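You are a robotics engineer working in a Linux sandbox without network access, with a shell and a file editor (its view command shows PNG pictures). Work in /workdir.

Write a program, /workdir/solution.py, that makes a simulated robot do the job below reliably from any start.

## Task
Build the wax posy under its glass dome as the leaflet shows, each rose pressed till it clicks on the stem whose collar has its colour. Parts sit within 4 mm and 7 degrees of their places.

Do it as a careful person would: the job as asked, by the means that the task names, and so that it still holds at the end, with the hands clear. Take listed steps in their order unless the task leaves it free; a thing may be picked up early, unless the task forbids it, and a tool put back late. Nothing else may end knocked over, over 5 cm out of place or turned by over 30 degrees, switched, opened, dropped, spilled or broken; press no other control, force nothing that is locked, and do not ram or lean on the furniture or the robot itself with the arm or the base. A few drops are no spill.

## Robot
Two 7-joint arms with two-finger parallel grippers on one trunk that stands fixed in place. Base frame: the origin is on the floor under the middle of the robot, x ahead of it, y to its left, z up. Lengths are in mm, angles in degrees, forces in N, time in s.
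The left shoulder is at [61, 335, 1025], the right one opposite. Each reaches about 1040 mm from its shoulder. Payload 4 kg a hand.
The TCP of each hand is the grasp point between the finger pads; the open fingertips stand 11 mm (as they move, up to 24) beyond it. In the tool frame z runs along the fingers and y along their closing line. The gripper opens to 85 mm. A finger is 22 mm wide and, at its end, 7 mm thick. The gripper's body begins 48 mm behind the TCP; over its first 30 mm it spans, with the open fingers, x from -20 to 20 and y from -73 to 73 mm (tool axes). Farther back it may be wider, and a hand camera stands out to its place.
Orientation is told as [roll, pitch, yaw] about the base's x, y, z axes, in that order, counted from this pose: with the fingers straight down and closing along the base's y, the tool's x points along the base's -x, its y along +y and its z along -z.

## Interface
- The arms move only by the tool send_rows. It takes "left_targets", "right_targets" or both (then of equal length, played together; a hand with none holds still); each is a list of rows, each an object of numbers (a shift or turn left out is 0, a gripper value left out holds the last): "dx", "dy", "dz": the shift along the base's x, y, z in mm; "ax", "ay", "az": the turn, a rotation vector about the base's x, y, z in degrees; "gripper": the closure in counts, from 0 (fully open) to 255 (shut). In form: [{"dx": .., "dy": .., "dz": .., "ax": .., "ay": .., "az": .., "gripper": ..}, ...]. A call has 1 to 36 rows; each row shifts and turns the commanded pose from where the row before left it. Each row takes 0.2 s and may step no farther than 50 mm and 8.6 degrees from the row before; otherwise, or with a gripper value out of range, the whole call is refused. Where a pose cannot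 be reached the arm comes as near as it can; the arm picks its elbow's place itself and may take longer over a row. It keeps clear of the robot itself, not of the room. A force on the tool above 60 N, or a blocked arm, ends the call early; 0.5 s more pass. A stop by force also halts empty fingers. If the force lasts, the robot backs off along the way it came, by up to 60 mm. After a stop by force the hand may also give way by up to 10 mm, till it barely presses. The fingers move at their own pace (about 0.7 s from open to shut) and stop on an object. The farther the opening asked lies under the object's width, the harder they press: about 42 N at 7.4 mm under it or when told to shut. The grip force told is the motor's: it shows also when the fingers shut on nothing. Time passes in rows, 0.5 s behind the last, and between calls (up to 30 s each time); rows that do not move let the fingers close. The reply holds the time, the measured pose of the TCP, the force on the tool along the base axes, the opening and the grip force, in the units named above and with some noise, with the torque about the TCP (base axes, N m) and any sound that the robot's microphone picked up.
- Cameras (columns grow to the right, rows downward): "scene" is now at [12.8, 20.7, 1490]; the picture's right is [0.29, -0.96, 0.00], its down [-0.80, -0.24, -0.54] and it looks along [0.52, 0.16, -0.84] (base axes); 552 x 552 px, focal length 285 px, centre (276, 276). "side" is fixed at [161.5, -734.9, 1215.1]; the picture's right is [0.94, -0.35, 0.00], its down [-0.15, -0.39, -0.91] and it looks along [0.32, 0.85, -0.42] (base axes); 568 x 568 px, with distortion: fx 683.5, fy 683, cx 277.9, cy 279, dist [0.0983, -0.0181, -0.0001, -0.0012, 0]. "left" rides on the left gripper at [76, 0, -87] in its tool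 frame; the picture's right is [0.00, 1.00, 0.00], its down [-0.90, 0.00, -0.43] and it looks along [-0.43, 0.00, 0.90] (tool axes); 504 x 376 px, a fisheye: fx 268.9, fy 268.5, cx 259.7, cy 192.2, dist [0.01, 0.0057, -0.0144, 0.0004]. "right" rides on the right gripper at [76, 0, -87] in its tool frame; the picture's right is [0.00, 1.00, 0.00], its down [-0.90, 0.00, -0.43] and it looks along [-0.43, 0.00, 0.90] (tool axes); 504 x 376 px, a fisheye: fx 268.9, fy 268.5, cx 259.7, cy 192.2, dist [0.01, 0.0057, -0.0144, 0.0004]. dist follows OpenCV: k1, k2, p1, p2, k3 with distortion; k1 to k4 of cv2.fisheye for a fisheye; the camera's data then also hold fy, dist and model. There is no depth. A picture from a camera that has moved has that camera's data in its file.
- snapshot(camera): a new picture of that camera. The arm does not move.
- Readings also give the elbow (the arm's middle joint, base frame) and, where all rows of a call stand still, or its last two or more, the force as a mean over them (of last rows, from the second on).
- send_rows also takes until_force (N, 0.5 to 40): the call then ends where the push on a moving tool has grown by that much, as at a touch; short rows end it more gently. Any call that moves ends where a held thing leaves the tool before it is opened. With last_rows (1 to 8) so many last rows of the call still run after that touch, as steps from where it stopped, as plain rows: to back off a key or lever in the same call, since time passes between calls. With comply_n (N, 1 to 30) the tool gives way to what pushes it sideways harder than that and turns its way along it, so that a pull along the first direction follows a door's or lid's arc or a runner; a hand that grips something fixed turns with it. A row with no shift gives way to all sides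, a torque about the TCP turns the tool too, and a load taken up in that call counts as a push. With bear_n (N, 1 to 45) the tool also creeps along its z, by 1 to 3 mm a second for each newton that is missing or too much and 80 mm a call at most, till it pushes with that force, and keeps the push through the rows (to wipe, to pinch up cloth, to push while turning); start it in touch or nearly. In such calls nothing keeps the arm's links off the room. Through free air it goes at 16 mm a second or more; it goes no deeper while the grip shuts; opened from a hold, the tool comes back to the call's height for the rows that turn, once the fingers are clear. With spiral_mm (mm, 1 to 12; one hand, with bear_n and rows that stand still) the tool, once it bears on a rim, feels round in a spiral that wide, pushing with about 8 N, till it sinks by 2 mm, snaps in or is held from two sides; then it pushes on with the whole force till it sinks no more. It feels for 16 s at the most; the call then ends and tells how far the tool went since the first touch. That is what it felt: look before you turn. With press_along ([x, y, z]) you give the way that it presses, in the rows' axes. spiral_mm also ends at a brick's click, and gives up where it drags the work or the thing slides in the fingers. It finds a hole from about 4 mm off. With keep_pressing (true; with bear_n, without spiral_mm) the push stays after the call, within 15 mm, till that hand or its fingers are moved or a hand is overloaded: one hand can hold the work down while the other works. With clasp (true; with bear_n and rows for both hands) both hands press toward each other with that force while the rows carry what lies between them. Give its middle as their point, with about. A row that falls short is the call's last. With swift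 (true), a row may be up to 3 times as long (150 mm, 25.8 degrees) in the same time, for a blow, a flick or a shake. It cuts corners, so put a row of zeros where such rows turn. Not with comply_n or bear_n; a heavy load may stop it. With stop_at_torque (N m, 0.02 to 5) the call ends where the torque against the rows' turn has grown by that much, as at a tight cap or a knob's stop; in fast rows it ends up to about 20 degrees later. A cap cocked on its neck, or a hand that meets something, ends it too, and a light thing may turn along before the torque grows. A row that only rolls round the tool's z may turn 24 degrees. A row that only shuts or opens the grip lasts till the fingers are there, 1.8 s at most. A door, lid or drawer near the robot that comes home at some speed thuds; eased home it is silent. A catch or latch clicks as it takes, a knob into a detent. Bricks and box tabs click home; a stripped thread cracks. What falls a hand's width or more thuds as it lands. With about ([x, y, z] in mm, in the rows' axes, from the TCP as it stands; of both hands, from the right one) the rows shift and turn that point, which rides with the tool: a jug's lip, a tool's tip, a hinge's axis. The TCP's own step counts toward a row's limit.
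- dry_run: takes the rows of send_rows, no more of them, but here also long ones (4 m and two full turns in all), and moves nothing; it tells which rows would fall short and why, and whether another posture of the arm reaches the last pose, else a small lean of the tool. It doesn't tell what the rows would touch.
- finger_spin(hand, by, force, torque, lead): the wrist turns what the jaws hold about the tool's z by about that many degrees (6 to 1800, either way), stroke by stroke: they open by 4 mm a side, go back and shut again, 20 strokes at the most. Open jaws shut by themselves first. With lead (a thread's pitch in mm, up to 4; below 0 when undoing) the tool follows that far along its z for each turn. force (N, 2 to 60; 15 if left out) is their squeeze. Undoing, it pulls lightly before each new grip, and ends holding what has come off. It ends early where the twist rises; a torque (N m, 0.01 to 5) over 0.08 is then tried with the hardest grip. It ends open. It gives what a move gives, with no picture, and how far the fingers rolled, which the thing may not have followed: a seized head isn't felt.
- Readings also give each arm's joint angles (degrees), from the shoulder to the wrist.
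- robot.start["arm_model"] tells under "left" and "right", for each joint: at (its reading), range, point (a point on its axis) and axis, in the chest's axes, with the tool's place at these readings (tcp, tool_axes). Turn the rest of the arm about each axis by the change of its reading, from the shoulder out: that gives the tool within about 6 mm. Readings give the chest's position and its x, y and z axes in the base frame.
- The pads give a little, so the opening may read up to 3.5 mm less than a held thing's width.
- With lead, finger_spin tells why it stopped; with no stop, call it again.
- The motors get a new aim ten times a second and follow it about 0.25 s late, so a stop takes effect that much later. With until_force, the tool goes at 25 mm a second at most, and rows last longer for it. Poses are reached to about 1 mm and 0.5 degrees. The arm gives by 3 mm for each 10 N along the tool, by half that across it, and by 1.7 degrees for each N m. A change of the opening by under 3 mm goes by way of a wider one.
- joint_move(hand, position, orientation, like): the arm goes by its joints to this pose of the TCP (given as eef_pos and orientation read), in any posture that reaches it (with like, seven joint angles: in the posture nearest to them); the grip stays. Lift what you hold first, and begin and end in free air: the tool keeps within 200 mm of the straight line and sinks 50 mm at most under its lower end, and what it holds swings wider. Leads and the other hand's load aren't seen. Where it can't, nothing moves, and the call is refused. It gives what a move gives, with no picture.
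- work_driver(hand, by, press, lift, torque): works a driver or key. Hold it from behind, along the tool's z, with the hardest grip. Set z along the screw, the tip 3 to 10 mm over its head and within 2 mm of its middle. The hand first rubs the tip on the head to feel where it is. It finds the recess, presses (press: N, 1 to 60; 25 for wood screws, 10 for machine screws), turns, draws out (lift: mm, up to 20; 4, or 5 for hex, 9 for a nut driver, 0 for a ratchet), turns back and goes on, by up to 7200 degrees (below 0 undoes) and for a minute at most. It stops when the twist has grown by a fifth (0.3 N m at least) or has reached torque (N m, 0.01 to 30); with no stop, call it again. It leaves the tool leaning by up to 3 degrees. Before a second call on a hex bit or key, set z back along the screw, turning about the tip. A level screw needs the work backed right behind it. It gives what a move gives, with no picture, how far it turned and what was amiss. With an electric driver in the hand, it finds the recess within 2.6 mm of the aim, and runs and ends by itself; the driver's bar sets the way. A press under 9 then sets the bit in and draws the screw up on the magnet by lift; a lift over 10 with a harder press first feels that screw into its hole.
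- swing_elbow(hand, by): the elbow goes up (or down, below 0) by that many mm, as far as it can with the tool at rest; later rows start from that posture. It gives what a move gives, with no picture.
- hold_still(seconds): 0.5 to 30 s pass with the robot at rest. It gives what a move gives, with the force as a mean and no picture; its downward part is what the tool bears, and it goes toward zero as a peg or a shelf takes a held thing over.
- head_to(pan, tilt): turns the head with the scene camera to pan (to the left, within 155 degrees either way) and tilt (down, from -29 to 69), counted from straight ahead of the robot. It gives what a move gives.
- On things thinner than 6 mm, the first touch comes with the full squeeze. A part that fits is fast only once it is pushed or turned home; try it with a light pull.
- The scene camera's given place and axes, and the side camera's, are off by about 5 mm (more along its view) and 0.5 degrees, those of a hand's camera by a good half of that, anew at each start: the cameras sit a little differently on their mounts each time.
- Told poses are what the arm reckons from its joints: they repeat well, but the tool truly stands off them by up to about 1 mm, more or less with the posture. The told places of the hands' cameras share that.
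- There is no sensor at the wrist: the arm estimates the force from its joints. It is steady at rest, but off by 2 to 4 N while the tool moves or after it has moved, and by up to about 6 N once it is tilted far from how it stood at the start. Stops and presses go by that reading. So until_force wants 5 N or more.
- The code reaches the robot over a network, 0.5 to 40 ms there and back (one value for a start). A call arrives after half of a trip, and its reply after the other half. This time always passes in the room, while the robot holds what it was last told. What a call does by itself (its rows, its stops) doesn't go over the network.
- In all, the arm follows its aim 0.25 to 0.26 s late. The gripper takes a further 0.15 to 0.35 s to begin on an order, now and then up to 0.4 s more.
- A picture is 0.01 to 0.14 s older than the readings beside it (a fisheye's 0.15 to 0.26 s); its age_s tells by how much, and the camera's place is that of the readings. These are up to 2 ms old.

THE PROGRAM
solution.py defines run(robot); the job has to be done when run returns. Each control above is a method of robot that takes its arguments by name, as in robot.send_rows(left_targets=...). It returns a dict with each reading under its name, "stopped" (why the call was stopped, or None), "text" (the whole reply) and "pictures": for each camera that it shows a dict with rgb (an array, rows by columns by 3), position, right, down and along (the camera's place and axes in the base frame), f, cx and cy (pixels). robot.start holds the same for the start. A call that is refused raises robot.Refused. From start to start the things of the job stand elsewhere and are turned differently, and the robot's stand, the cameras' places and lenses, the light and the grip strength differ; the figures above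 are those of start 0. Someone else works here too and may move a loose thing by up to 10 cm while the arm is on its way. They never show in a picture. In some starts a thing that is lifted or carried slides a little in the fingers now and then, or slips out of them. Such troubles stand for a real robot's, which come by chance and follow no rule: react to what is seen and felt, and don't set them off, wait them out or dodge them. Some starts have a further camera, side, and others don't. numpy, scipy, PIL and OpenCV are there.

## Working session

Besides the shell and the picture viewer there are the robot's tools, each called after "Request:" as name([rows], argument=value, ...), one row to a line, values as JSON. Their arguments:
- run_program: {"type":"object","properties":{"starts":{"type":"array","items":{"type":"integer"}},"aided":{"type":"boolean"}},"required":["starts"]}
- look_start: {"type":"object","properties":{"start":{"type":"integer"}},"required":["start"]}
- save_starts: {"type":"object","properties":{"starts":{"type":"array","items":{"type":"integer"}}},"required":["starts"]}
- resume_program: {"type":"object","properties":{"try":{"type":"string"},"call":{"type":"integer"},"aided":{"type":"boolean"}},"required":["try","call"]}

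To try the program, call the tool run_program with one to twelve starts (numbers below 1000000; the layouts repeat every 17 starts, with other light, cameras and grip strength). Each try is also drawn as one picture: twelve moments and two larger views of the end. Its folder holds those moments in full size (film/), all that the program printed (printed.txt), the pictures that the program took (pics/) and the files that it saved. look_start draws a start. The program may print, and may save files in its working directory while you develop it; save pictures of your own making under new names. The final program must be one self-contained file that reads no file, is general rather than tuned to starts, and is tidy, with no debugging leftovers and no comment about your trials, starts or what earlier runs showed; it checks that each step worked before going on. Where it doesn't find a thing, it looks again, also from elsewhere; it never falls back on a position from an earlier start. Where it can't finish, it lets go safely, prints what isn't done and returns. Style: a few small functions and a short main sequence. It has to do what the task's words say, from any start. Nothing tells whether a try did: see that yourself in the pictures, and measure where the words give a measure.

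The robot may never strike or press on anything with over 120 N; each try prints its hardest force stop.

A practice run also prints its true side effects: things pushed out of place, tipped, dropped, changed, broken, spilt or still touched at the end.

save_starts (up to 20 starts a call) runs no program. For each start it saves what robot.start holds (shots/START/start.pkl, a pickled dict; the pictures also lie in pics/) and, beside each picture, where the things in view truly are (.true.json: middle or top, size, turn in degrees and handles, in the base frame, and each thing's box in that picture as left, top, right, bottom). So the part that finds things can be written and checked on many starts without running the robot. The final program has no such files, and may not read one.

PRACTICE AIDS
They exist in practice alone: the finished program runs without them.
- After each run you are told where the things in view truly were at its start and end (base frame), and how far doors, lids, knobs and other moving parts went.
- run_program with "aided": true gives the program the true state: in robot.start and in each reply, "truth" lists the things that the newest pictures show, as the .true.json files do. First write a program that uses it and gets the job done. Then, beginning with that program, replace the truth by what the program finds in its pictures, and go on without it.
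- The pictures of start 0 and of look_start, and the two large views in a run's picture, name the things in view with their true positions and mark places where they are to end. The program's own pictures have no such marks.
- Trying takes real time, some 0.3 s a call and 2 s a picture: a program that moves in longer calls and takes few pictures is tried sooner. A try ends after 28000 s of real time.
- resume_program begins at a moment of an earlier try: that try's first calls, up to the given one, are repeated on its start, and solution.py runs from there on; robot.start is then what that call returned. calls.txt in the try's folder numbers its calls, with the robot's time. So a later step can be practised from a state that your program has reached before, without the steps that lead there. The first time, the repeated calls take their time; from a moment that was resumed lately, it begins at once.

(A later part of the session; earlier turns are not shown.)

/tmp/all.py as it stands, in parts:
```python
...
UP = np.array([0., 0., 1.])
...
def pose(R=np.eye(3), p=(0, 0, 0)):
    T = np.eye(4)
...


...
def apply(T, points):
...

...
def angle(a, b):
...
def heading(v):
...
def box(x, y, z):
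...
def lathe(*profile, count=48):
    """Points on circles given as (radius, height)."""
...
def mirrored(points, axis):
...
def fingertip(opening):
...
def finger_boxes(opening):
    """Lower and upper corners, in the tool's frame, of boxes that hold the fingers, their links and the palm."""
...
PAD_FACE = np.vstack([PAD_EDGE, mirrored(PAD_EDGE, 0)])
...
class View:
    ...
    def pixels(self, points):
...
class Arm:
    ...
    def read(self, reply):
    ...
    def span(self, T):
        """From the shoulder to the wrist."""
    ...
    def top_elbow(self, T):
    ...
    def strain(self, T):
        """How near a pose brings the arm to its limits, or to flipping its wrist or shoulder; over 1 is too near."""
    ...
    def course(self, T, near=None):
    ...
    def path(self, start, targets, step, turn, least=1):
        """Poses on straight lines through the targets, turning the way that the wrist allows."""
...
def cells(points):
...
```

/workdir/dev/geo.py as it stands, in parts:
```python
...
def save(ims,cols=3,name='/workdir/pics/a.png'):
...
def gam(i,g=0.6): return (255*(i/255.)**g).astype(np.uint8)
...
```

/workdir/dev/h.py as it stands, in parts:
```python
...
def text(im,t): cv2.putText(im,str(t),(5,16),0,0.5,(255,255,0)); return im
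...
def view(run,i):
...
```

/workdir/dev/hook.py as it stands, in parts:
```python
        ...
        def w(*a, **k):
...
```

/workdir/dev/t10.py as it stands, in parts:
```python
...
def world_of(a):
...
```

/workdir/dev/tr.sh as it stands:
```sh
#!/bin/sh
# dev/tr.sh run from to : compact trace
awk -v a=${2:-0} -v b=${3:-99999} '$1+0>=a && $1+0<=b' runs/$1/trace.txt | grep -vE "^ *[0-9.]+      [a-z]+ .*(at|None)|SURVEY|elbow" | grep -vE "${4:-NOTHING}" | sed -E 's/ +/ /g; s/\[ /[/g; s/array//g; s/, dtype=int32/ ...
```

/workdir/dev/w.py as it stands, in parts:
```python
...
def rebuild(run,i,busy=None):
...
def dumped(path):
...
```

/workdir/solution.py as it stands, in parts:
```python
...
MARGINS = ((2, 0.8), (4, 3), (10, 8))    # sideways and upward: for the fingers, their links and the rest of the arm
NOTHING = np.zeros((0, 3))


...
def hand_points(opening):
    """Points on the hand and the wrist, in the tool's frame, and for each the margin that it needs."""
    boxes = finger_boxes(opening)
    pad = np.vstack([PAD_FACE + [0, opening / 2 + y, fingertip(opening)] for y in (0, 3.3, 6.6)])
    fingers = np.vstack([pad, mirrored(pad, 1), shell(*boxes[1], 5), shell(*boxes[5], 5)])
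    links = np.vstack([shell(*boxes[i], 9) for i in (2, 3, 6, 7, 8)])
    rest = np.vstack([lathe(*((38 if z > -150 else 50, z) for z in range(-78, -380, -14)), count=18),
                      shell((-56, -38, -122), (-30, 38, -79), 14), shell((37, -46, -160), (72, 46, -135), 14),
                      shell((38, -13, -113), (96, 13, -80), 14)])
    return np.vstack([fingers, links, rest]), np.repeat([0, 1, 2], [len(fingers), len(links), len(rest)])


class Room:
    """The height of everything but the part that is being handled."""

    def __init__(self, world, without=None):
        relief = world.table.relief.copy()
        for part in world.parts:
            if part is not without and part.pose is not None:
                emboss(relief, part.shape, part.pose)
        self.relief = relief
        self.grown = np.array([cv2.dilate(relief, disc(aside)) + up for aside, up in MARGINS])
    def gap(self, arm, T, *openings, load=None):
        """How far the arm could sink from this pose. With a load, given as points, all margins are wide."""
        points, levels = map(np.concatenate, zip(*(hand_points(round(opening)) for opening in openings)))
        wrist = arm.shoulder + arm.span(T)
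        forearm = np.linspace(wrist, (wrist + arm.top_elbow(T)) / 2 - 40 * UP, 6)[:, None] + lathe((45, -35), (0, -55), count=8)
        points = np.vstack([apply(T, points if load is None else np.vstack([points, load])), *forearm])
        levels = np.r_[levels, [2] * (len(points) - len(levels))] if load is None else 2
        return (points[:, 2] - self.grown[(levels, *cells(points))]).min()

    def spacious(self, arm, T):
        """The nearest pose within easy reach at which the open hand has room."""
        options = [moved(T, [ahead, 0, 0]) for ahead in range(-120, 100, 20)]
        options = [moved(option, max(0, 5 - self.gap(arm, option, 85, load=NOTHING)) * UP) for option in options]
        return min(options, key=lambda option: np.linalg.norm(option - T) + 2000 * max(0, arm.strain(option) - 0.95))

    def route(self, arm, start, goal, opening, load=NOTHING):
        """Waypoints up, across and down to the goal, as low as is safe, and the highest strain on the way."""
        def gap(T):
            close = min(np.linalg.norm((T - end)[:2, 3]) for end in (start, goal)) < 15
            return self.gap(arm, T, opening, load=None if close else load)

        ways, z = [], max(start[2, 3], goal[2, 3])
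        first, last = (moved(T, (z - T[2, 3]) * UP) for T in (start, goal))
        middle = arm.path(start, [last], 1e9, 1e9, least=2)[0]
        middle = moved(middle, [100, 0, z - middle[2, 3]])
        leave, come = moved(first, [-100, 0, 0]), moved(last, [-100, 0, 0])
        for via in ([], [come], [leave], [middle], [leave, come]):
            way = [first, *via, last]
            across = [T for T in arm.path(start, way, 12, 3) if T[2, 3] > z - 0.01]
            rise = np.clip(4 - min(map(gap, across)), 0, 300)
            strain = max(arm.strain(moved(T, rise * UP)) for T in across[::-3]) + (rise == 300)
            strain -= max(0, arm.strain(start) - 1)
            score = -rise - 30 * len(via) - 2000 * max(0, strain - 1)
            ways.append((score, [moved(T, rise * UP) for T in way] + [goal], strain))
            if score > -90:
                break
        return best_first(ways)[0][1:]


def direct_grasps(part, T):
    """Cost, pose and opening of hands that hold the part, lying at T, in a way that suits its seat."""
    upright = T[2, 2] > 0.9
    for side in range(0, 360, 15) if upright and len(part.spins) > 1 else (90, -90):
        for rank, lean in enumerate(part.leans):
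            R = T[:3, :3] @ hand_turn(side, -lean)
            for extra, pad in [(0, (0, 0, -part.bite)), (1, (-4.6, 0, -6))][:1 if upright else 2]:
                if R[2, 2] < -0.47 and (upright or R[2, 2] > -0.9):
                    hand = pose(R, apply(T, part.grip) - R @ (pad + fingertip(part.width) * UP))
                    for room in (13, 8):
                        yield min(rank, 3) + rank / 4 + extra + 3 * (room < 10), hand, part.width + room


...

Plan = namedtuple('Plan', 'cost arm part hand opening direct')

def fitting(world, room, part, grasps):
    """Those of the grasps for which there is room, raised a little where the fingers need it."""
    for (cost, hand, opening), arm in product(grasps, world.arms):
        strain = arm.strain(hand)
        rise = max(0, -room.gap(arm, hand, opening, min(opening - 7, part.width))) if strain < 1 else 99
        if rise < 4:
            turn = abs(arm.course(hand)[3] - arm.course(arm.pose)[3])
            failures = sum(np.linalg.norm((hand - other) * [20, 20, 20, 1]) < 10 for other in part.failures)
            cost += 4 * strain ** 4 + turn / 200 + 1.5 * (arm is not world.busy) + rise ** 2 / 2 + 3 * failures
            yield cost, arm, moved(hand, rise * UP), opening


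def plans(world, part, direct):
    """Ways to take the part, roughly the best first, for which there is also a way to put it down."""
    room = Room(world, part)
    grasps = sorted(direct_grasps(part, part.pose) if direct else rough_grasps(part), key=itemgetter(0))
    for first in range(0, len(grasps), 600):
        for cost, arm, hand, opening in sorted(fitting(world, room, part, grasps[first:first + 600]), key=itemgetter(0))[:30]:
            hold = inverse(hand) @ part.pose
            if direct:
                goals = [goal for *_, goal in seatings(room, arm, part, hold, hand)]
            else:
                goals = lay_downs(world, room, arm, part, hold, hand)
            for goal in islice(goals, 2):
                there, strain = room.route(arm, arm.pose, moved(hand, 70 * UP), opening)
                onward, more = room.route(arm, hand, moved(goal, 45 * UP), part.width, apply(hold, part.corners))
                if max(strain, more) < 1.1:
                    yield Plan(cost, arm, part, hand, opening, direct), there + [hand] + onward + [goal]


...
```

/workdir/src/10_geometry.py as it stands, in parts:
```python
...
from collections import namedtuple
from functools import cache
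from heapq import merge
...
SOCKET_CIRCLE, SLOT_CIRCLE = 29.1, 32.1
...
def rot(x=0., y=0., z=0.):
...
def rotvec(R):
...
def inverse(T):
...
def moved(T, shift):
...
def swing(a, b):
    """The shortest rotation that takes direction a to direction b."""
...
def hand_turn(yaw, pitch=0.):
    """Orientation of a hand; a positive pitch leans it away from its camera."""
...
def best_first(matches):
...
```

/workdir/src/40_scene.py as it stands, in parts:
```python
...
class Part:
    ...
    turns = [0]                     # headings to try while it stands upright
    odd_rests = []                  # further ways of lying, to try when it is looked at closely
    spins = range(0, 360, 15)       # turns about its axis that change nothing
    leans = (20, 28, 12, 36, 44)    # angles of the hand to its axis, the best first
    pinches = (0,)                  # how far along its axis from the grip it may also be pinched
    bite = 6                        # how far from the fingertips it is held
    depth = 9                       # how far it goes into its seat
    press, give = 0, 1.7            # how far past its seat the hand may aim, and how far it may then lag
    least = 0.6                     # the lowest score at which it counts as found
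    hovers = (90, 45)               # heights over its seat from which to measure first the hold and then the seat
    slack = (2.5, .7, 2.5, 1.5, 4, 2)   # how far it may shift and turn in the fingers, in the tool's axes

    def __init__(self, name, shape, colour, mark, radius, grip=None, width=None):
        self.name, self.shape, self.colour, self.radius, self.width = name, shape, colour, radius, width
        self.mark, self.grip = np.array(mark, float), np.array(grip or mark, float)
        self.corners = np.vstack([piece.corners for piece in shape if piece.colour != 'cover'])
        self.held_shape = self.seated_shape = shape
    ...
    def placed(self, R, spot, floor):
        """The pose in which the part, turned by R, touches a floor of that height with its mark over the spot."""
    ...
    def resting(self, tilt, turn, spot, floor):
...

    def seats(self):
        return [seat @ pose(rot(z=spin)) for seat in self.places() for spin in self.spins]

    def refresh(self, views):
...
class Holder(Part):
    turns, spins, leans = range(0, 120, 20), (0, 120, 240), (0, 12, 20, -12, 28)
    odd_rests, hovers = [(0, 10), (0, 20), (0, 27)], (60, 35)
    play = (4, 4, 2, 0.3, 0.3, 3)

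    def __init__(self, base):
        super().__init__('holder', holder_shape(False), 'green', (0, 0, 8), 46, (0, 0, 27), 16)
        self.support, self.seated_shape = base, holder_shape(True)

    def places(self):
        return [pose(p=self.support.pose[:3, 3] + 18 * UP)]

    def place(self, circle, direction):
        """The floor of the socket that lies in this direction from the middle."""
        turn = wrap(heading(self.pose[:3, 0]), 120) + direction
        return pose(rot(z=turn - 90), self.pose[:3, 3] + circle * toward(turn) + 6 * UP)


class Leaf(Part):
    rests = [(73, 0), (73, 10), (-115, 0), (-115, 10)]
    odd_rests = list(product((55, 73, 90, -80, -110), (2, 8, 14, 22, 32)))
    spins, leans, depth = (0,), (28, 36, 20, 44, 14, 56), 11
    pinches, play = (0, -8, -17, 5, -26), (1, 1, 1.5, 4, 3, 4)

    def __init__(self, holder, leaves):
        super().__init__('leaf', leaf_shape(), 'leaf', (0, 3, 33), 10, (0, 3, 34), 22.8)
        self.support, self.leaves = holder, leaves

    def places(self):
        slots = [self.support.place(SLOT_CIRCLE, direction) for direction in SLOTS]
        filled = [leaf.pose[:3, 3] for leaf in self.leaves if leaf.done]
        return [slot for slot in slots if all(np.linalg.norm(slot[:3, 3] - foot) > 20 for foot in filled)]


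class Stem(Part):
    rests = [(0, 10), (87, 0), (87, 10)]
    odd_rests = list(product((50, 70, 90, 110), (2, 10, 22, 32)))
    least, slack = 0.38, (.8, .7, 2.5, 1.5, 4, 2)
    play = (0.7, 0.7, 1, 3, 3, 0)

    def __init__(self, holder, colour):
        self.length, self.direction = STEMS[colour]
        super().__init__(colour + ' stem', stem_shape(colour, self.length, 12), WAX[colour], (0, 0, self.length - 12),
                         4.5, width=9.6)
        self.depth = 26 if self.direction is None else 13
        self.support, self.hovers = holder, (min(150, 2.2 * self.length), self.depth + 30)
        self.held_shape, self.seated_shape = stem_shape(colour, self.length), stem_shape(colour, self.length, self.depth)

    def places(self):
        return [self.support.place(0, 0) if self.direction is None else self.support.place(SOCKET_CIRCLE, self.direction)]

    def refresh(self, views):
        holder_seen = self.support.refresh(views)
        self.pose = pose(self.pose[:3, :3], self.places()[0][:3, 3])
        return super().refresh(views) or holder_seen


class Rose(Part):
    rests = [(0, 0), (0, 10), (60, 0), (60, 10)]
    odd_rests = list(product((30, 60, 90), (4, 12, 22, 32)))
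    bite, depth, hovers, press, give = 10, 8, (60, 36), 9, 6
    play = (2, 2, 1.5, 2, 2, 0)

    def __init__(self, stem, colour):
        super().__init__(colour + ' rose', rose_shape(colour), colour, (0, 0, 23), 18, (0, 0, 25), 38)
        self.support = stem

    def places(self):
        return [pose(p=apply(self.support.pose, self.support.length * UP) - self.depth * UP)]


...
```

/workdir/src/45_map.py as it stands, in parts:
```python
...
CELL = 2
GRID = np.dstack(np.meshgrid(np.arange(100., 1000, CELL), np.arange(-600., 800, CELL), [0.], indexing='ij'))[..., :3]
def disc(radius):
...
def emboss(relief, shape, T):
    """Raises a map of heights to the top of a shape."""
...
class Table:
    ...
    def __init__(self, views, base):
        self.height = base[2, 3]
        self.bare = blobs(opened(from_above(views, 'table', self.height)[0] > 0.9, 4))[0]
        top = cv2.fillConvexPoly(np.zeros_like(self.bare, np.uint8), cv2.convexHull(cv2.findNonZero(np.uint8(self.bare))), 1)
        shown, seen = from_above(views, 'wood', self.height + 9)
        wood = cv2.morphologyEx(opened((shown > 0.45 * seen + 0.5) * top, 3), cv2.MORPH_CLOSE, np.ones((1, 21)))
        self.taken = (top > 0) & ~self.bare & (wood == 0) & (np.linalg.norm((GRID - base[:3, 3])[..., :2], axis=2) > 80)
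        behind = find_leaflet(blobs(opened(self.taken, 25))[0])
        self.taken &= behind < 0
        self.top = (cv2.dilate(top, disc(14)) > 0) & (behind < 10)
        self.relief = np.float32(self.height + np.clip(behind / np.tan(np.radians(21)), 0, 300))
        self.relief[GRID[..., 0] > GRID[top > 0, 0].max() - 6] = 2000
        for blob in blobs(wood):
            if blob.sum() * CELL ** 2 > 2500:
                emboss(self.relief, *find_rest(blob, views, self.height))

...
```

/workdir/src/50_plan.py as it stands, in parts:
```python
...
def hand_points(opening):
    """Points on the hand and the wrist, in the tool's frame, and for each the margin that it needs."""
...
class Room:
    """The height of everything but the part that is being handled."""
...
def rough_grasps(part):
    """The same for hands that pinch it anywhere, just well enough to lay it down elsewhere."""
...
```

```bash
cd /workdir; W=230 dev/tr.sh 016_start4 50 9999 "still True"; grep -h INSPECT runs/016_start{3,6,7,8,9,13}/trace.txt | sed -E 's/ +/ /g'; grep -c "" /dev/null; for s in 3 6 7 8 9 13; do echo $s $(grep -E "^ *[0-9.]+      leaf" runs/016_start$s/trace.txt | sed -E 's/ +/ /g; s/at \[[^]]*\]//' | cut -d' ' -f4-); done
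```

```text
 53.9 PLAN 1 holder right direct cost 0.5 [371.1 193.4 786.3 -38.5 0. 0. ] open 29 lean 0 cpu 0.3
 80.2 look 11 take [371.3 193.9 856. -38.5 0.2 -0.3] j [-115 -50 -163 64 -13 66 92]
 82.3 look 12 take [371.7 192.9 816.9 -39. 0.3 0.2] j [-110 -54 -153 66 -24 64 99]
 85.3 take True opening 15.9 F [-0.7, 0.5, 0.3]
 94.2 look 13 aim<put [449.6 51.4 864.2 -30.2 -0.2 0.3] j [-120 -44 -148 79 -24 63 126]
 94.2 refresh base share 0.69 presence 0.25 moved [0.4 -0.4 0.1] at [450.1 50.7 754.5] tilt 0 ERR [0.1 0.7 1.5] tt 0 yaw -90.0
 94.2 hold share 0.89 moved [-0. 0.1 -0.1] [-0. 0.2 -0. ] at [449.5 51.2 835. ] tilt 0 yaw -0 ERR [0.5 0.2 1. ] tt 0 yaw -90.0
 95.8 MISHAP the holder is no longer held send<go<aim (([449.5, 50.9, 838.8, -29.7, -0.3, -0.1]), ([-120, -46, -148, 81, -25, 59, 127]))
 165.7 MISHAP there is no way to take the holder choose (([480.2, -273.9, 1000.5, -10.4, -4. , -19.9]), ([-7, 8, -23, 111, 17, 44, 143]))
 249.5 MISHAP there is no way to take the holder choose (([479.6, -275.1, 999.9, -10.6, -3.6, -20.2]), ([-7, 7, -23, 112, 16, 43, 144]))
 129.8 INSPECT leaf score 0.91 at [470.6 34.7 744.5] tilt 73 yaw 116 ERR [ 0.6 -0.3 1.5] true tilt 73 yaw 117.0 cpu 5
 149.1 INSPECT leaf score 0.89 at [ 811.3 -288.1 741.7] tilt 77 yaw -177 ERR [ 2.3 -2.1 1.7] true tilt 79 yaw -174.0 cpu 5
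 123.3 INSPECT leaf score 0.83 at [ 506.7 -107.8 748.1] tilt 85 yaw 96 ERR [-2.3 0.2 0.1] true tilt 85 yaw 95.0 cpu 8
 124.6 INSPECT leaf score 0.95 at [289.8 94.3 742.7] tilt 73 yaw 116 ERR [ 0.8 -1.7 -0.3] true tilt 73 yaw 116.0 cpu 2
 142.2 INSPECT leaf score 0.93 at [ 590.1 -215.7 742.7] tilt 73 yaw 114 ERR [-0.9 -0.7 -0.3] true tilt 73 yaw 114.0 cpu 3
 158.7 INSPECT leaf score 0.83 at [ 571.2 -205.4 764.9] tilt 61 yaw 101 ERR [-19.8 9.6 21.9] true tilt 73 yaw 114.0 cpu 4
 128.9 INSPECT leaf score 0.92 at [434.3 -56.2 744.2] tilt 73 yaw 92 ERR [-1.7 -0.2 1.2] true tilt 73 yaw 92.0 cpu 2
 145.7 INSPECT leaf score 0.80 at [618.7 -96.3 752.6] tilt 64 yaw -161 ERR [ 0.7 -1.3 0.6] true tilt 88 yaw 35.0 cpu 4
 128.3 INSPECT leaf score 0.91 at [650.6 -99.1 748.7] tilt 86 yaw -28 ERR [-0.4 0.9 0.7] true tilt 85 yaw -28.0 cpu 8
 150.9 INSPECT leaf score 0.92 at [657.2 -45.6 743.8] tilt 73 yaw -65 ERR [0.2 0.4 0.8] true tilt 73 yaw -65.0 cpu 6
 169.7 INSPECT leaf score 0.87 at [ 622.9 -218.6 747.7] tilt 60 yaw 17 ERR [-0.1 1.4 0.7] true tilt 60 yaw 17.0 cpu 6
 129.5 INSPECT leaf score 0.88 at [ 514.8 -127.6 749. ] tilt 84 yaw 87 ERR [-0.2 0.4 1. ] true tilt 84 yaw 86.0 cpu 2
0
3 0.91 tilt 73 yaw -12 ERR [-1.1 0.6 1.5] true tilt 73 yaw -11.0 0.81 ODD tilt 72 yaw 118 ERR [-0.5 -0.4 -0.9] true tilt 73 yaw 117.0 0.79 ODD tilt 73 yaw 175 ERR [-1.1 3. 4.5] true tilt 79 yaw -174.0
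6 0.90 tilt 73 yaw -146 ERR [-0.8 0.4 1.3] true tilt 73 yaw -145.0 0.87 tilt 73 yaw 121 ERR [-2.7 1.5 1.3] true tilt 73 yaw 120.0 0.80 ODD tilt 83 yaw 94 ERR [-2.6 0.2 0.6] true tilt 85 yaw 95.0
7 0.88 ODD tilt 72 yaw 117 ERR [ 0.8 -1.1 -3. ] true tilt 73 yaw 116.0 0.84 ODD tilt 73 yaw 113 ERR [-0.4 -1.2 -0.3] true tilt 73 yaw 114.0 0.75 ODD tilt 74 yaw 17 ERR [-0.4 -0.4 -2.7] true tilt 81 yaw 12.0
8 0.88 tilt 73 yaw 54 ERR [-0.3 1. 1.2] true tilt 73 yaw 53.0 0.86 ODD tilt 73 yaw 91 ERR [-1.4 -0.6 1.2] true tilt 73 yaw 92.0 0.78 ODD tilt 64 yaw -160 ERR [-0.9 -0.1 0.4] true tilt 88 yaw 35.0
9 0.87 ODD tilt 84 yaw -28 ERR [-0.6 0.5 -0.5] true tilt 85 yaw -28.0 0.85 ODD tilt 73 yaw -65 ERR [-0.1 1. 0.8] true tilt 73 yaw -65.0 0.77 ODD tilt 62 yaw 18 ERR [ 0.6 0.5 -1.6] true tilt 60 yaw 17.0
13 0.92 tilt 73 yaw -87 ERR [1.2 0.1 1. ] true tilt 73 yaw -87.0 0.90 tilt 73 yaw 67 ERR [-0.1 0.1 1. ] true tilt 73 yaw 68.0 0.82 ODD tilt 83 yaw 86 ERR [-0.7 0.2 0.8] true tilt 84 yaw 86.0
```

```bash
cd /workdir && grep -E "^ *[0-9.]+      holder" runs/016_start4/trace.txt | sed -E 's/ +/ /g'; cat > /tmp/a.py <<'E'
exec(open('/workdir/dev/w.py').read())
exec('def world_of'+open('/workdir/dev/t10.py').read().split("def world_of")[1].split("if __name__")[0])
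def cases():
    for name,xy in (('3',(810,-286)),('4',(648,-267)),('6',(509,-108)),('7',(514,-75)),('8',(618,-95)),('9',(651,-100)),('9',(657,-46)),('9',(623,-220)),('13',(515,-128))):
        if name=='4': W=world_of(4); h=W.parts[1]; h.pose=h.seats()[0]; h.done=True
        else: W=dumped('016_start%s/choose2.pkl'%name)
        if name=='7':
            for q,T in zip(W.parts[2:5],log('016_start7')[12]['poses'][2:5]): q.pose=T
        yield name,W,min(W.parts[2:5],key=lambda p:np.linalg.norm(apply(p.pose,p.mark)[:2]-xy))
    W=rebuild('015_start0',84); p=W.parts[6]; p.pose=log('015_start0')[86]['poses'][6]; yield 'stem',W,p
    W=rebuild('015_start5',70); yield 'back',W,[q for q in W.parts[2:5] if not q.done][0]
E
cp /tmp/a.py dev/cases.py; cat > /tmp/a.py <<'E'
exec(open('/workdir/dev/cases.py').read())
def gaps(room,arm,T,*openings):
    points, levels = map(np.concatenate, zip(*(hand_points(round(opening)) for opening in openings)))
    P=apply(T,points); g=P[:,2]-room.grown[(levels,*cells(P))]
    return [g[levels==k].min() for k in range(3)]
for name,W,p in cases():
    if name in ('back',): continue
    G=[(c,h,o,a) for c,h,o in rough_grasps(p) for a in W.arms[1:] if a.strain(h)<1]
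    print(name,apply(p.pose,p.mark).round(),'tilt %.0f'%angle(p.pose[:3,2],UP),'zdir %.0f'%heading(p.pose[:3,2]))
    for M in (((2,.8),(4,3),(10,8)),((0,0.3),(2,1),(4,4))):
        MARGINS=M; room=Room(W,p); g=np.array([gaps(room,a,h,o) for c,h,o,a in G]); m=g.min(1)
        order=sorted(range(len(G)),key=lambda i:G[i][0]+max(0,-m[i])**2/2)
        print('  n>-4:',(m>-4).sum(),'n>-1:',(m>-1).sum(),' | '.join('c%.1f %s o%.0f g%s'%(G[i][0],np.int32(G[i][3].course(G[i][1])[3:]),G[i][2],np.round(g[i]).astype(int)) for i in order[:2]))
E
timeout 570 python /tmp/a.py
```

```text
 53.9 holder 1.01 at [371.1 193.4 756.8] tilt 0 yaw -9 ERR [-0.9 0.4 0.8] true tilt 0 yaw -99.0
 165.7 holder 0.67 at [458.8 55.7 757. ] tilt 0 yaw 113 ERR [ 8.8 5.7 -17. ] true tilt 0 yaw -94.0
 249.5 holder 0.67 at [459.3 55.8 757. ] tilt 0 yaw 112 ERR [ 9.3 5.8 -17. ] true tilt 0 yaw -94.0
3 [ 811. -296.  747.] tilt 77 zdir -88
  n>-4: 0 n>-1: 0 c8.9 [-330   15  -25] o59 g[-7 13 27] | c11.9 [-330   15  -25] o59 g[-7 13 27]
  n>-4: 0 n>-1: 0 c7.9 [-315   31  -31] o54 g[-5  9  0] | c7.9 [-135   31  -31] o54 g[-5  9 27]
4 [ 656. -271.  749.] tilt 73 zdir -27
  n>-4: 0 n>-1: 0 c12.5 [-327   23  -20] o58 g[-7  9 29] | c11.5 [-327   23  -20] o59 g[-8  8 28]
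  n>-4: 0 n>-1: 0 c12.5 [-327   23  -20] o58 g[-7 11 33] | c10.5 [-327   23  -20] o50 g[-7 10 34]
6 [ 498. -109.  752.] tilt 85 zdir -174
  n>-4: 21 n>-1: 6 c4.5 [ 0  0 15] o36 g[ 5 11 36] | c1.5 [  0   0 -15] o36 g[-2 17  8]
  n>-4: 54 n>-1: 20 c1.5 [ 0  0 15] o36 g[ 0 13 43] | c1.5 [  0   0 -15] o36 g[-1 23 44]
7 [511. -68. 758.] tilt 74 zdir 109
  n>-4: 21 n>-1: 5 c3.8 [-225   10   10] o37 g[-2 14  2] | c3.8 [-45  10  10] o37 g[-2 14 37]
  n>-4: 140 n>-1: 57 c3.1 [-44   0   0] o37 g[ 1 22 66] | c3.1 [-224    0    0] o37 g[ 1 22 39]
8 [ 620. -103.  759.] tilt 64 zdir -73
  n>-4: 10 n>-1: 4 c10.1 [  0   0 -15] o61 g[ 2 21 17] | c12.1 [  0   0 -15] o59 g[ 4 21 20]
  n>-4: 28 n>-1: 10 c9.1 [  0   0 -15] o61 g[ 1 23 24] | c10.1 [  0   0 -15] o61 g[ 5 23 24]
9 [655. -91. 752.] tilt 86 zdir 62
  n>-4: 0 n>-1: 0 c12.4 [-295   44  -12] o23 g[-3 -8  4] | c9.7 [0 0 0] o57 g[-8 12  9]
  n>-4: 5 n>-1: 0 c11.4 [  0   0 -15] o47 g[-2 12  5] | c12.4 [-295   44  -12] o23 g[-2 -2 11]
9 [664. -42. 749.] tilt 73 zdir 25
  n>-4: 64 n>-1: 13 c3.8 [  0   0 -15] o37 g[ 1 12 41] | c4.5 [  0   0 -30] o37 g[ 1  5 29]
  n>-4: 111 n>-1: 31 c3.3 [-149    7  -12] o32 g[ 3 14 17] | c3.8 [  0   0 -15] o37 g[ 2 14 60]
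9 [ 621. -213.  755.] tilt 60 zdir 108
  n>-4: 293 n>-1: 131 c0.3 [-74   0   0] o36 g[-1 16 52] | c1.3 [-74   0   0] o36 g[-1 30 52]
  n>-4: 426 n>-1: 261 c0.3 [-254    0    0] o36 g[ 0 21 84] | c0.3 [-74   0   0] o36 g[ 0 21 64]
13 [ 506. -127.  753.] tilt 84 zdir 177
  n>-4: 78 n>-1: 35 c2.2 [-15   3  14] o36 g[ 5 10 28] | c2.8 [-180  -10    0] o35 g[ 0 19  8]
  n>-4: 164 n>-1: 97 c1.1 [ 0  0 15] o36 g[ 1 13 65] | c1.1 [-179    0  -15] o36 g[ 0 24 18]
stem [499.  -0. 746.] tilt 87 zdir -4
  n>-4: 0 n>-1: 0 c1.2 [ 0  0 15] o22 g[-4  2 64] | c4.2 [ 0  0 15] o17 g[-5  2 64]
  n>-4: 15 n>-1: 3 c1.2 [ 0  0 15] o22 g[-1  4 72] | c4.0 [-210   -7  -12] o25 g[-1  2 17]
```

```bash
cd /workdir && cat > /tmp/a.py <<'E'
exec(open('/workdir/dev/h.py').read())
def links(o):
    y,z=o/2,fingertip(o)
    outer=np.array([(14,y+14,z-35),(14,y+31,z-46),(14,61+0.15*o,-60-0.28*o),(14,38,-92)])
    inner=np.array([(19.5,y+2,z-39),(19.5,y+13,z-39),(19.5,20,-78)])
    return outer,inner
ims=[]
for i in (1,3,4):
    v=view('016_start9',i); im=cv2.resize(gam(v.rgb,0.45),None,fx=1.2,fy=1.2)
    for k,l in enumerate(links(v.opening)):
        P=np.vstack([np.linspace(a,b,15) for a,b in zip(l,l[1:])])
        for Q in (P,mirrored(P,1),mirrored(P,0),mirrored(mirrored(P,0),1)):
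            for p in v.pixels(apply(v.hand,Q)): cv2.circle(im,tuple((p*1.2).astype(int)),1,((255,0,0),(0,255,0))[k],-1)
    ims.append(text(np.ascontiguousarray(im[::-1,::-1][:300]),round(v.opening)))
save(ims,2)
E
python /tmp/a.py
```

```text
(no output)
```

View /workdir/pics/a.png

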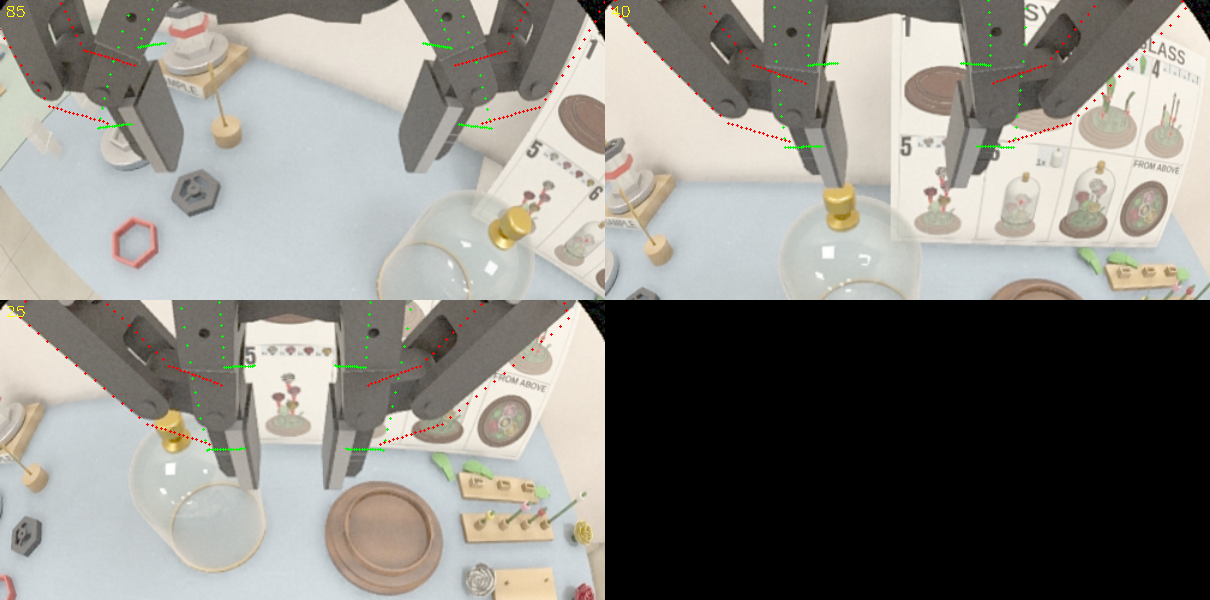

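```bash
cd /workdir && cp -r src /tmp/src_016 && cat > src/50_plan.py <<'E'
# ---------------------------------------------------------------- planning

# Sideways and upward, for the fingers, their links and the rest of the arm: first the ample ones, then the least.
MARGINS = ((2, 0.8), (4, 3), (10, 8), (0, 0.3), (2, 1), (4, 4))
NOTHING = np.zeros((0, 3))
Plan = namedtuple('Plan', 'cost arm part hand opening direct')


def shell(low, high, step):
    points = box(*(np.linspace(a, b, round((b - a) / step) + 2) for a, b in zip(low, high)))
    return points[((points == low) | (points == high)).any(1)]


def strip(width, *corners):
    """Points on a bent strip that runs through corners given as (y, z)."""
    line = np.vstack([np.linspace(a, b, 6) for a, b in zip(corners, corners[1:])])
    return np.array([(x, y, z) for x in np.linspace(-width / 2, width / 2, 5) for y, z in line])


@cache
def hand_points(opening):
    """Points on the hand and the wrist, in the tool's frame, and for each the margin that it needs."""
    y, z = opening / 2, fingertip(opening)
    finger = np.vstack([*(PAD_FACE + [0, y + depth, z] for depth in (0, 3.3, 6.6)), shell(*finger_boxes(opening)[1], 5)])
    links = np.vstack([strip(28, (y + 14, z - 35), (y + 31, z - 46), (61 + 0.3 * y, -60 - 0.56 * y), (38, -92)),
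                       strip(39, (y + 13, z - 39), (y + 2, z - 39), (0, -46)), strip(39, (y + 13, z - 39), (38, -75))])
    rest = np.vstack([lathe(*((38 if z > -150 else 50, z) for z in range(-78, -380, -14)), count=18),
                      shell((-56, -38, -122), (-30, 38, -79), 14), shell((37, -46, -160), (72, 46, -135), 14),
                      shell((38, -13, -113), (96, 13, -80), 14)])
    return (np.vstack([finger, mirrored(finger, 1), links, mirrored(links, 1), rest]),
            np.repeat([0, 1, 2], [2 * len(finger), 2 * len(links), len(rest)]))


class Room:
    """The height of everything but the part that is being handled."""

    def __init__(self, world, without=None):
        self.world, self.spots = world, {}
        self.relief = world.table.relief.copy() if world.table else np.zeros(GRID.shape[:2], np.float32)
        for part in world.parts:
            if part is not without and part.pose is not None:
                emboss(self.relief, part.shape, part.pose)
        self.grown = np.array([cv2.dilate(self.relief, disc(aside)) + up for aside, up in MARGINS])

    def gap(self, arm, T, *openings, tight=False, load=None):
        """How far the arm could sink from this pose. With a load, given as points, all margins are wide."""
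        points, levels = map(np.concatenate, zip(*(hand_points(round(opening)) for opening in openings)))
        wrist = arm.shoulder + arm.span(T)
        forearm = np.linspace(wrist, (wrist + arm.top_elbow(T)) / 2 - 40 * UP, 6)[:, None] + FOREARM
        points = np.vstack([apply(T, points if load is None else np.vstack([points, load])), *forearm])
        levels = np.r_[levels, [2] * (len(points) - len(levels))] + 3 * tight if load is None else 2
        return (points[:, 2] - self.grown[(levels, *cells(points))]).min()

    def spacious(self, arm, T):
        """The nearest pose within easy reach at which the open hand has room."""
        options = [moved(T, [ahead, 0, 0]) for ahead in range(-120, 100, 20)]
        options = [moved(option, max(0, 5 - self.gap(arm, option, 85, load=NOTHING)) * UP) for option in options]
        return min(options, key=lambda option: np.linalg.norm(option - T) + 2000 * max(0, arm.strain(option) - 0.95))

    def route(self, arm, start, goal, opening, load=NOTHING):
        """Waypoints up, across and down to the goal, as low as is safe, and the highest strain on the way."""
        def gap(T):
            close = min(np.linalg.norm((T - end)[:2, 3]) for end in (start, goal)) < 15
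            return self.gap(arm, T, opening, tight=True, load=None if close else load)

        ways, z = [], max(start[2, 3], goal[2, 3])
        first, last = (moved(T, (z - T[2, 3]) * UP) for T in (start, goal))
        middle = arm.path(start, [last], 1e9, 1e9, least=2)[0]
        middle = moved(middle, [100, 0, z - middle[2, 3]])
        leave, come = (moved(T, [-100, -60 * T[1, 2], 0]) for T in (first, last))
        for via in ([], [come], [leave], [middle], [leave, come]):
            way = [first, *via, last]
            across = [T for T in arm.path(start, way, 12, 3) if T[2, 3] > z - 0.01]
            rise = np.clip(4 - min(map(gap, across)), 0, 300)
            strain = max(arm.strain(moved(T, rise * UP)) for T in across[::-3]) + (rise == 300)
            strain -= max(0, arm.strain(start) - 1)
            score = -rise - 30 * len(via) - 2000 * max(0, strain - 1)
            ways.append((score, [moved(T, rise * UP) for T in way] + [goal], strain))
            if score > -90:
                break
        return best_first(ways)[0][1:]


def direct_grasps(part, T):
    """Cost, pose and opening of hands that hold the part, lying at T, in a way that suits its seat."""
    upright = T[2, 2] > 0.9
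    for side in range(0, 360, 15) if upright and len(part.spins) > 1 else (90, -90):
        for rank, lean in enumerate(part.leans):
            R = T[:3, :3] @ hand_turn(side, -lean)
            for extra, pad in [(0, (0, 0, -part.bite)), (1, (-4.6, 0, -6))][:1 if upright else 2]:
                if R[2, 2] < -0.47 and (upright or R[2, 2] > -0.9):
                    hand = pose(R, apply(T, part.grip) - R @ (pad + fingertip(part.width) * UP))
                    for room in (13, 8):
                        yield min(rank, 3) + rank / 4 + extra + 3 * (room < 10), hand, part.width + room


def rough_grasps(part, T):
    """The same for hands that pinch it anywhere, just well enough to lay it down in a better way."""
    corners, ups = apply(T, part.corners), np.array([T[:3, :3] @ lying[2, :3] for tilt, lying in part.lyings if tilt >= 0])
    for yaw, pitch, roll in product(range(0, 360, 15), (0, 15, -15, 30, -30, 45, -45, 60), (0, 12, -12)):
        R = hand_turn(yaw, pitch) @ rot(x=roll)
        skew = np.degrees(np.arcsin(abs(R[:, 1] @ T[:3, 2])))
        cost = skew / 8 + abs(pitch) / 20 + abs(roll) / 5 + max(0, angle(ups, -R[:, 2]).min() - STEEPEST) / 6
        for rank, along in enumerate(part.pinches):
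            centre = apply(T, part.grip + along * UP)
            local = (corners - centre) @ R
            local = local[(abs(local[:, 0]) < 11) & (local[:, 2] < 12)]
            if len(local) and np.ptp(local[:, 1]) < 60:
                low, high = local[:, 1].min(), local[:, 1].max()
                left, right = (local[abs(local[:, 1] - side) < 1.5].mean(0) for side in (low, high))
                hand = pose(R, centre - R @ [-4.6 * np.sign(pitch), -(low + high) / 2, fingertip(high - low) - 6])
                hand[2, 3] += min(left @ R[2], right @ R[2])
                for room in (12, 7):
                    yield cost + rank + 3 * (room < 10), hand, high - low + room


def seatings(room, arm, part, hold, start):
    """Numbers of the seats that the arm can serve with the part held so, and the hand there; the best first."""
    options = []
    for number, seat in enumerate(part.seats()):
        hand = seat @ inverse(hold)
        strain = max(arm.strain(hand), arm.strain(moved(hand, part.hovers[0] * UP)))
        gap = room.gap(arm, hand, part.width, part.width + 9) if strain < 1 else -1
        if gap > 0:
            turn = abs(arm.course(hand)[3] - arm.course(start)[3])
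            outside = hand[:2, 0] @ (seat[:2, 3] - part.support.pose[:2, 3]) / SOCKET_CIRCLE
            options.append((-4 * strain ** 4 - turn / 120 - outside + min(gap, 6) / 2, number, hand))
    return best_first(options)


def clearance(mask):
    return CELL * cv2.distanceTransform(np.uint8(mask), cv2.DIST_L2, 5)


def free_spots(room, part, tilt, near):
    """Spots and headings on the bare table at which the part, lying at this tilt, is easy to take; the best first."""
    table, lying = room.world.table, part.resting(tilt, 0, UP, 0)
    grasps = sorted((rough_grasps if tilt < 0 else direct_grasps)(part, lying), key=itemgetter(0))
    onward = [(arm, inverse(lying) @ hand, opening) for _, hand, opening in grasps[:3 if tilt < 0 else 24]
              for arm in room.world.arms if tilt < 0 or seatings(room, arm, part, inverse(hand) @ lying, arm.pose)]
    free = clearance(table.bare & (room.relief <= table.height + 1))
    airy = clearance(table.top & (room.relief < table.height + 50))
    size = np.ptp(part.corners[:, 0]) / 2 + 30
    spots = [(min(free[cells(spot)], size + 20) / 10 + min(airy[cells(spot)], 120) / 40
              - np.linalg.norm((spot - near)[:2]) / 150, spot) for spot in GRID[::15, ::15][free[::15, ::15] > size]]
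    for (_, spot), turn in product(best_first(spots)[:80], range(0, 360, 30)):
        T = part.resting(tilt, turn, spot, table.height + 4)
        if any(arm.strain(T @ grasp) < 0.88 and room.gap(arm, T @ grasp, opening + 14) > 0
               for arm, grasp, opening in onward):
            yield spot, turn


def lay_downs(room, arm, part, hold, opening, near):
    """Hands that lay the part on such a spot. One that lies on its back is stood on end, so that it topples over."""
    options = [(angle(lying[2, :3] @ hold[:3, :3].T, -UP), tilt, lying) for tilt, lying in part.lyings]
    handy = [(lean, tilt, lying) for lean, tilt, lying in options if tilt >= 0 and lean < STEEPEST + 70]
    lean, tilt, lying = min(handy or options, key=itemgetter(0))
    back = -(lying @ inverse(hold))[:3, 2]
    held = rot(*rotvec(swing(back, UP)) * (1 - STEEPEST / max(STEEPEST, lean))) @ lying[:3, :3]
    if tilt not in room.spots:
        room.spots[tilt] = list(islice(free_spots(room, part, tilt, near), 150))
    for spot, turn in room.spots[tilt]:
        hand = part.placed(rot(z=turn) @ held, spot, room.world.table.height + 1) @ inverse(hold)
        gap = room.gap(arm, hand, opening, opening + 14, tight=True) if arm.strain(hand) < 0.92 else -99
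        if gap > -12:
            yield moved(hand, max(0, -gap) * UP)


def fitting(room, part, grasps):
    """Those of the grasps for which there is room, raised a little where the fingers need it."""
    for (cost, hand, opening), arm in product(grasps, room.world.arms):
        strain = arm.strain(hand)
        rise = max(0, -room.gap(arm, hand, opening, opening - 10, tight=True)) if strain < 1 else 99
        if rise < 4.5:
            hand = moved(hand, rise * UP)
            crowded = np.clip(-room.gap(arm, hand, opening), 0, 6)
            turn = abs(arm.course(hand)[3] - arm.course(arm.pose)[3])
            failures = sum(np.linalg.norm((hand - other) * [20, 20, 20, 1]) < 10 for other in part.failures)
            cost += 4 * strain ** 4 + turn / 200 + 1.5 * (arm is not room.world.busy) + (rise ** 2 + crowded) / 2
            yield cost + 4 * failures, arm, hand, opening


def plans(world, part, direct):
    """Ways to take the part, roughly the best first, for which there is also a way to put it down."""
    room = Room(world, part)
    grasps = sorted((direct_grasps if direct else rough_grasps)(part, part.pose), key=itemgetter(0))
    for cost, arm, hand, opening in sorted(fitting(room, part, grasps), key=itemgetter(0))[:80]:
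        hold = inverse(hand) @ part.pose
        if direct:
            goals = [goal for *_, goal in seatings(room, arm, part, hold, hand)]
        else:
            goals = lay_downs(room, arm, part, hold, opening - 7, hand[:3, 3])
        for goal in islice(goals, 2):
            there, strain = room.route(arm, arm.pose, moved(hand, 70 * UP), opening)
            onward, more = room.route(arm, hand, moved(goal, 45 * UP), opening - 7, apply(hold, part.corners))
            if max(strain, more) < 1.1:
                yield Plan(cost, arm, part, hand, opening, direct), there + [hand] + onward + [goal]


E
python - <<'E'
def sub(f,a,b,n=1):
    s=open(f).read(); assert a in s,(f,a); open(f,'w').write(s.replace(a,b) if n==0 else s.replace(a,b,n))
sub('src/50_plan.py',"NOTHING = np.zeros((0, 3))\n","NOTHING, FOREARM = np.zeros((0, 3)), lathe((45, -35), (0, -55), count=8)\nSTEEPEST = 60    # how far a hand may lean close over the table\n")
sub('src/45_map.py',"0].max() - 6] = 2000","0].max() - 4] = 2000")
f='src/40_scene.py'
sub(f,"""    def seats(self):
        return [seat @ pose(rot(z=spin)) for seat in self.places() for spin in self.spins]
""","""    @cached_property
    def lyings(self):
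        return [(tilt, pose(rot(x=-tilt) @ rot(z=spin))) for tilt, floor in self.rests if not floor for spin in self.spins]

    def seats(self):
        return [seat @ pose(rot(z=spin)) for seat in self.places() for spin in self.spins]

    def is_seated(self):
        off = [apply(self.pose - seat, np.vstack([self.mark, self.corners])) for seat in self.seats()]
        return any(lengths[0] < 5 and lengths.max() < 9 for lengths in np.linalg.norm(off, axis=2))
""")
sub('src/10_geometry.py',"from functools import cache","from functools import cache, cached_property")
sub(f,"    least = 0.6                     # the lowest score at which it counts as found","    least, sure = 0.6, 0.84         # the scores from which it counts as found, and as needing no closer look")
sub(f,"least, slack = 0.38, (.8, .7, 2.5, 1.5, 4, 2)\n    play = (0.7, 0.7, 1, 3, 3, 0)","least, sure, pinches = 0.38, 0.5, (0, -11, -20)\n    slack, play = (.8, .7, 2.5, 1.5, 4, 2), (0.7, 0.7, 1, 3, 3, 0)")
sub(f,"odd_rests, hovers = [(0, 10), (0, 20), (0, 27)], (60, 35)","odd_rests, hovers = [(0, 10), (0, 27)], (60, 35)")
sub(f,"    spins, leans, depth = (0,), (28, 36, 20, 44, 14, 56), 11","    turns, spins, leans, depth = range(0, 360, 20), (0,), (28, 36, 20, 44, 14, 56), 11")
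sub(f,"odd_rests = list(product((30, 60, 90), (4, 12, 22, 32)))","odd_rests = list(product((30, 60, 100, 180), (0, 12, 22, 32)))")
E
cat > /tmp/a.py <<'E'
exec(open('/workdir/dev/cases.py').read())
for k,(name,W,p) in enumerate(cases()):
    if k%2!=int(sys.argv[1]): continue
    t0=time.time(); r=next(plans(W,p,True),None) or next(plans(W,p,False),None)
    if not r: print(name,'NOWAY %.0fs'%(time.time()-t0)); continue
    plan,way=r; hold=inverse(plan.hand)@p.pose; T=way[-1]@hold
    print(name,plan.arm.side,plan.direct,'cost %.1f'%plan.cost,plan.arm.course(plan.hand).round(),'o%.0f'%plan.opening,'skew %.0f'%np.degrees(np.arcsin(abs(plan.hand[:3,1]@p.pose[:3,2]))),'pad at',apply(inverse(hold),[0,0,18]).round(),'top z %.0f'%way[-3][2,3],'-> ',plan.arm.course(way[-1]).round(),'tilt %.0f'%angle(T[:3,2],UP),'y up %.1f'%T[2,1],'%.0fs'%(time.time()-t0),flush=True)
E
(timeout 500 python /tmp/a.py 0 > /tmp/o0 2>&1 &) ; timeout 500 python /tmp/a.py 1; sleep 15; cat /tmp/o0
```

```text
4 right False cost 12.0 [ 655. -274.  769.  -28.    3.  -19.] o35 skew 3 pad at [ 0.  2. 39.] top z 829 ->  [487. 178. 770. -62.  -8. -18.] tilt 73 y up -1.0 10s
7 right False cost 8.2 [508. -63. 775. -60.  13.   8.] o36 skew 10 pad at [-2.  5. 43.] top z 828 ->  [339. 185. 767. -48.   8.  19.] tilt 73 y up -1.0 8s
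9 right False cost 14.0 [ 643. -113.  775. -105.    0.    0.] o28 skew 13 pad at [ 0. -3.  8.] top z 829 ->  [445.  65. 767. -47.  11.   7.] tilt 73 y up -1.0 7s
9 right False cost 1.6 [ 621. -212.  774.  -75.    0.    0.] o36 skew 2 pad at [ 0.  2. 35.] top z 878 ->  [428.  95. 769. -63. -12.  -6.] tilt 73 y up -1.0 7s
stem right False cost 5.9 [ 499.   -0.  765. -195.    0.    0.] o23 skew 11 pad at [-0. -1. 43.] top z 848 ->  [340. 180. 766. -41.   0.  -0.] tilt 87 y up -1.0 8s
3 right False cost 15.0 [ 804. -308.  761. -120.   52.  -30.] o38 skew 31 pad at [-1. -2. 33.] top z 845 ->  [ 454. -229.  767. -244.  -48.  -26.] tilt 73 y up -1.0 8s
6 right False cost 5.9 [ 497. -109.  771.    0.    0.   15.] o36 skew 6 pad at [ 1.  2. 39.] top z 859 ->  [342. -33. 770. -66.  25.  12.] tilt 73 y up -1.0 9s
8 right False cost 13.2 [617. -95. 766.  -0.   0. -15.] o61 skew 59 pad at [-2. 10. 22.] top z 822 ->  [ 404.  144.  766. -170.   -8.    5.] tilt 73 y up -1.0 7s
9 left False cost 5.5 [660. -43. 768. 195.   8. -29.] o36 skew 10 pad at [ 1.  2. 38.] top z 879 ->  [669. 386. 769. 260.  30.  -5.] tilt 73 y up -1.0 7s
13 right False cost 4.1 [ 505. -124.  772. -180.  -12.    0.] o35 skew 2 pad at [-0.  2. 34.] top z 831 ->  [ 405.  120.  770. -235.    2.   16.] tilt 73 y up -1.0 8s
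back right False cost 20.1 [295. 148. 768. -60. -26. -15.] o27 skew 1 pad at [-0.  2. 12.] top z 814 ->  [316. 194. 769. -29. -15. -26.] tilt 115 y up 0.9 13s
```

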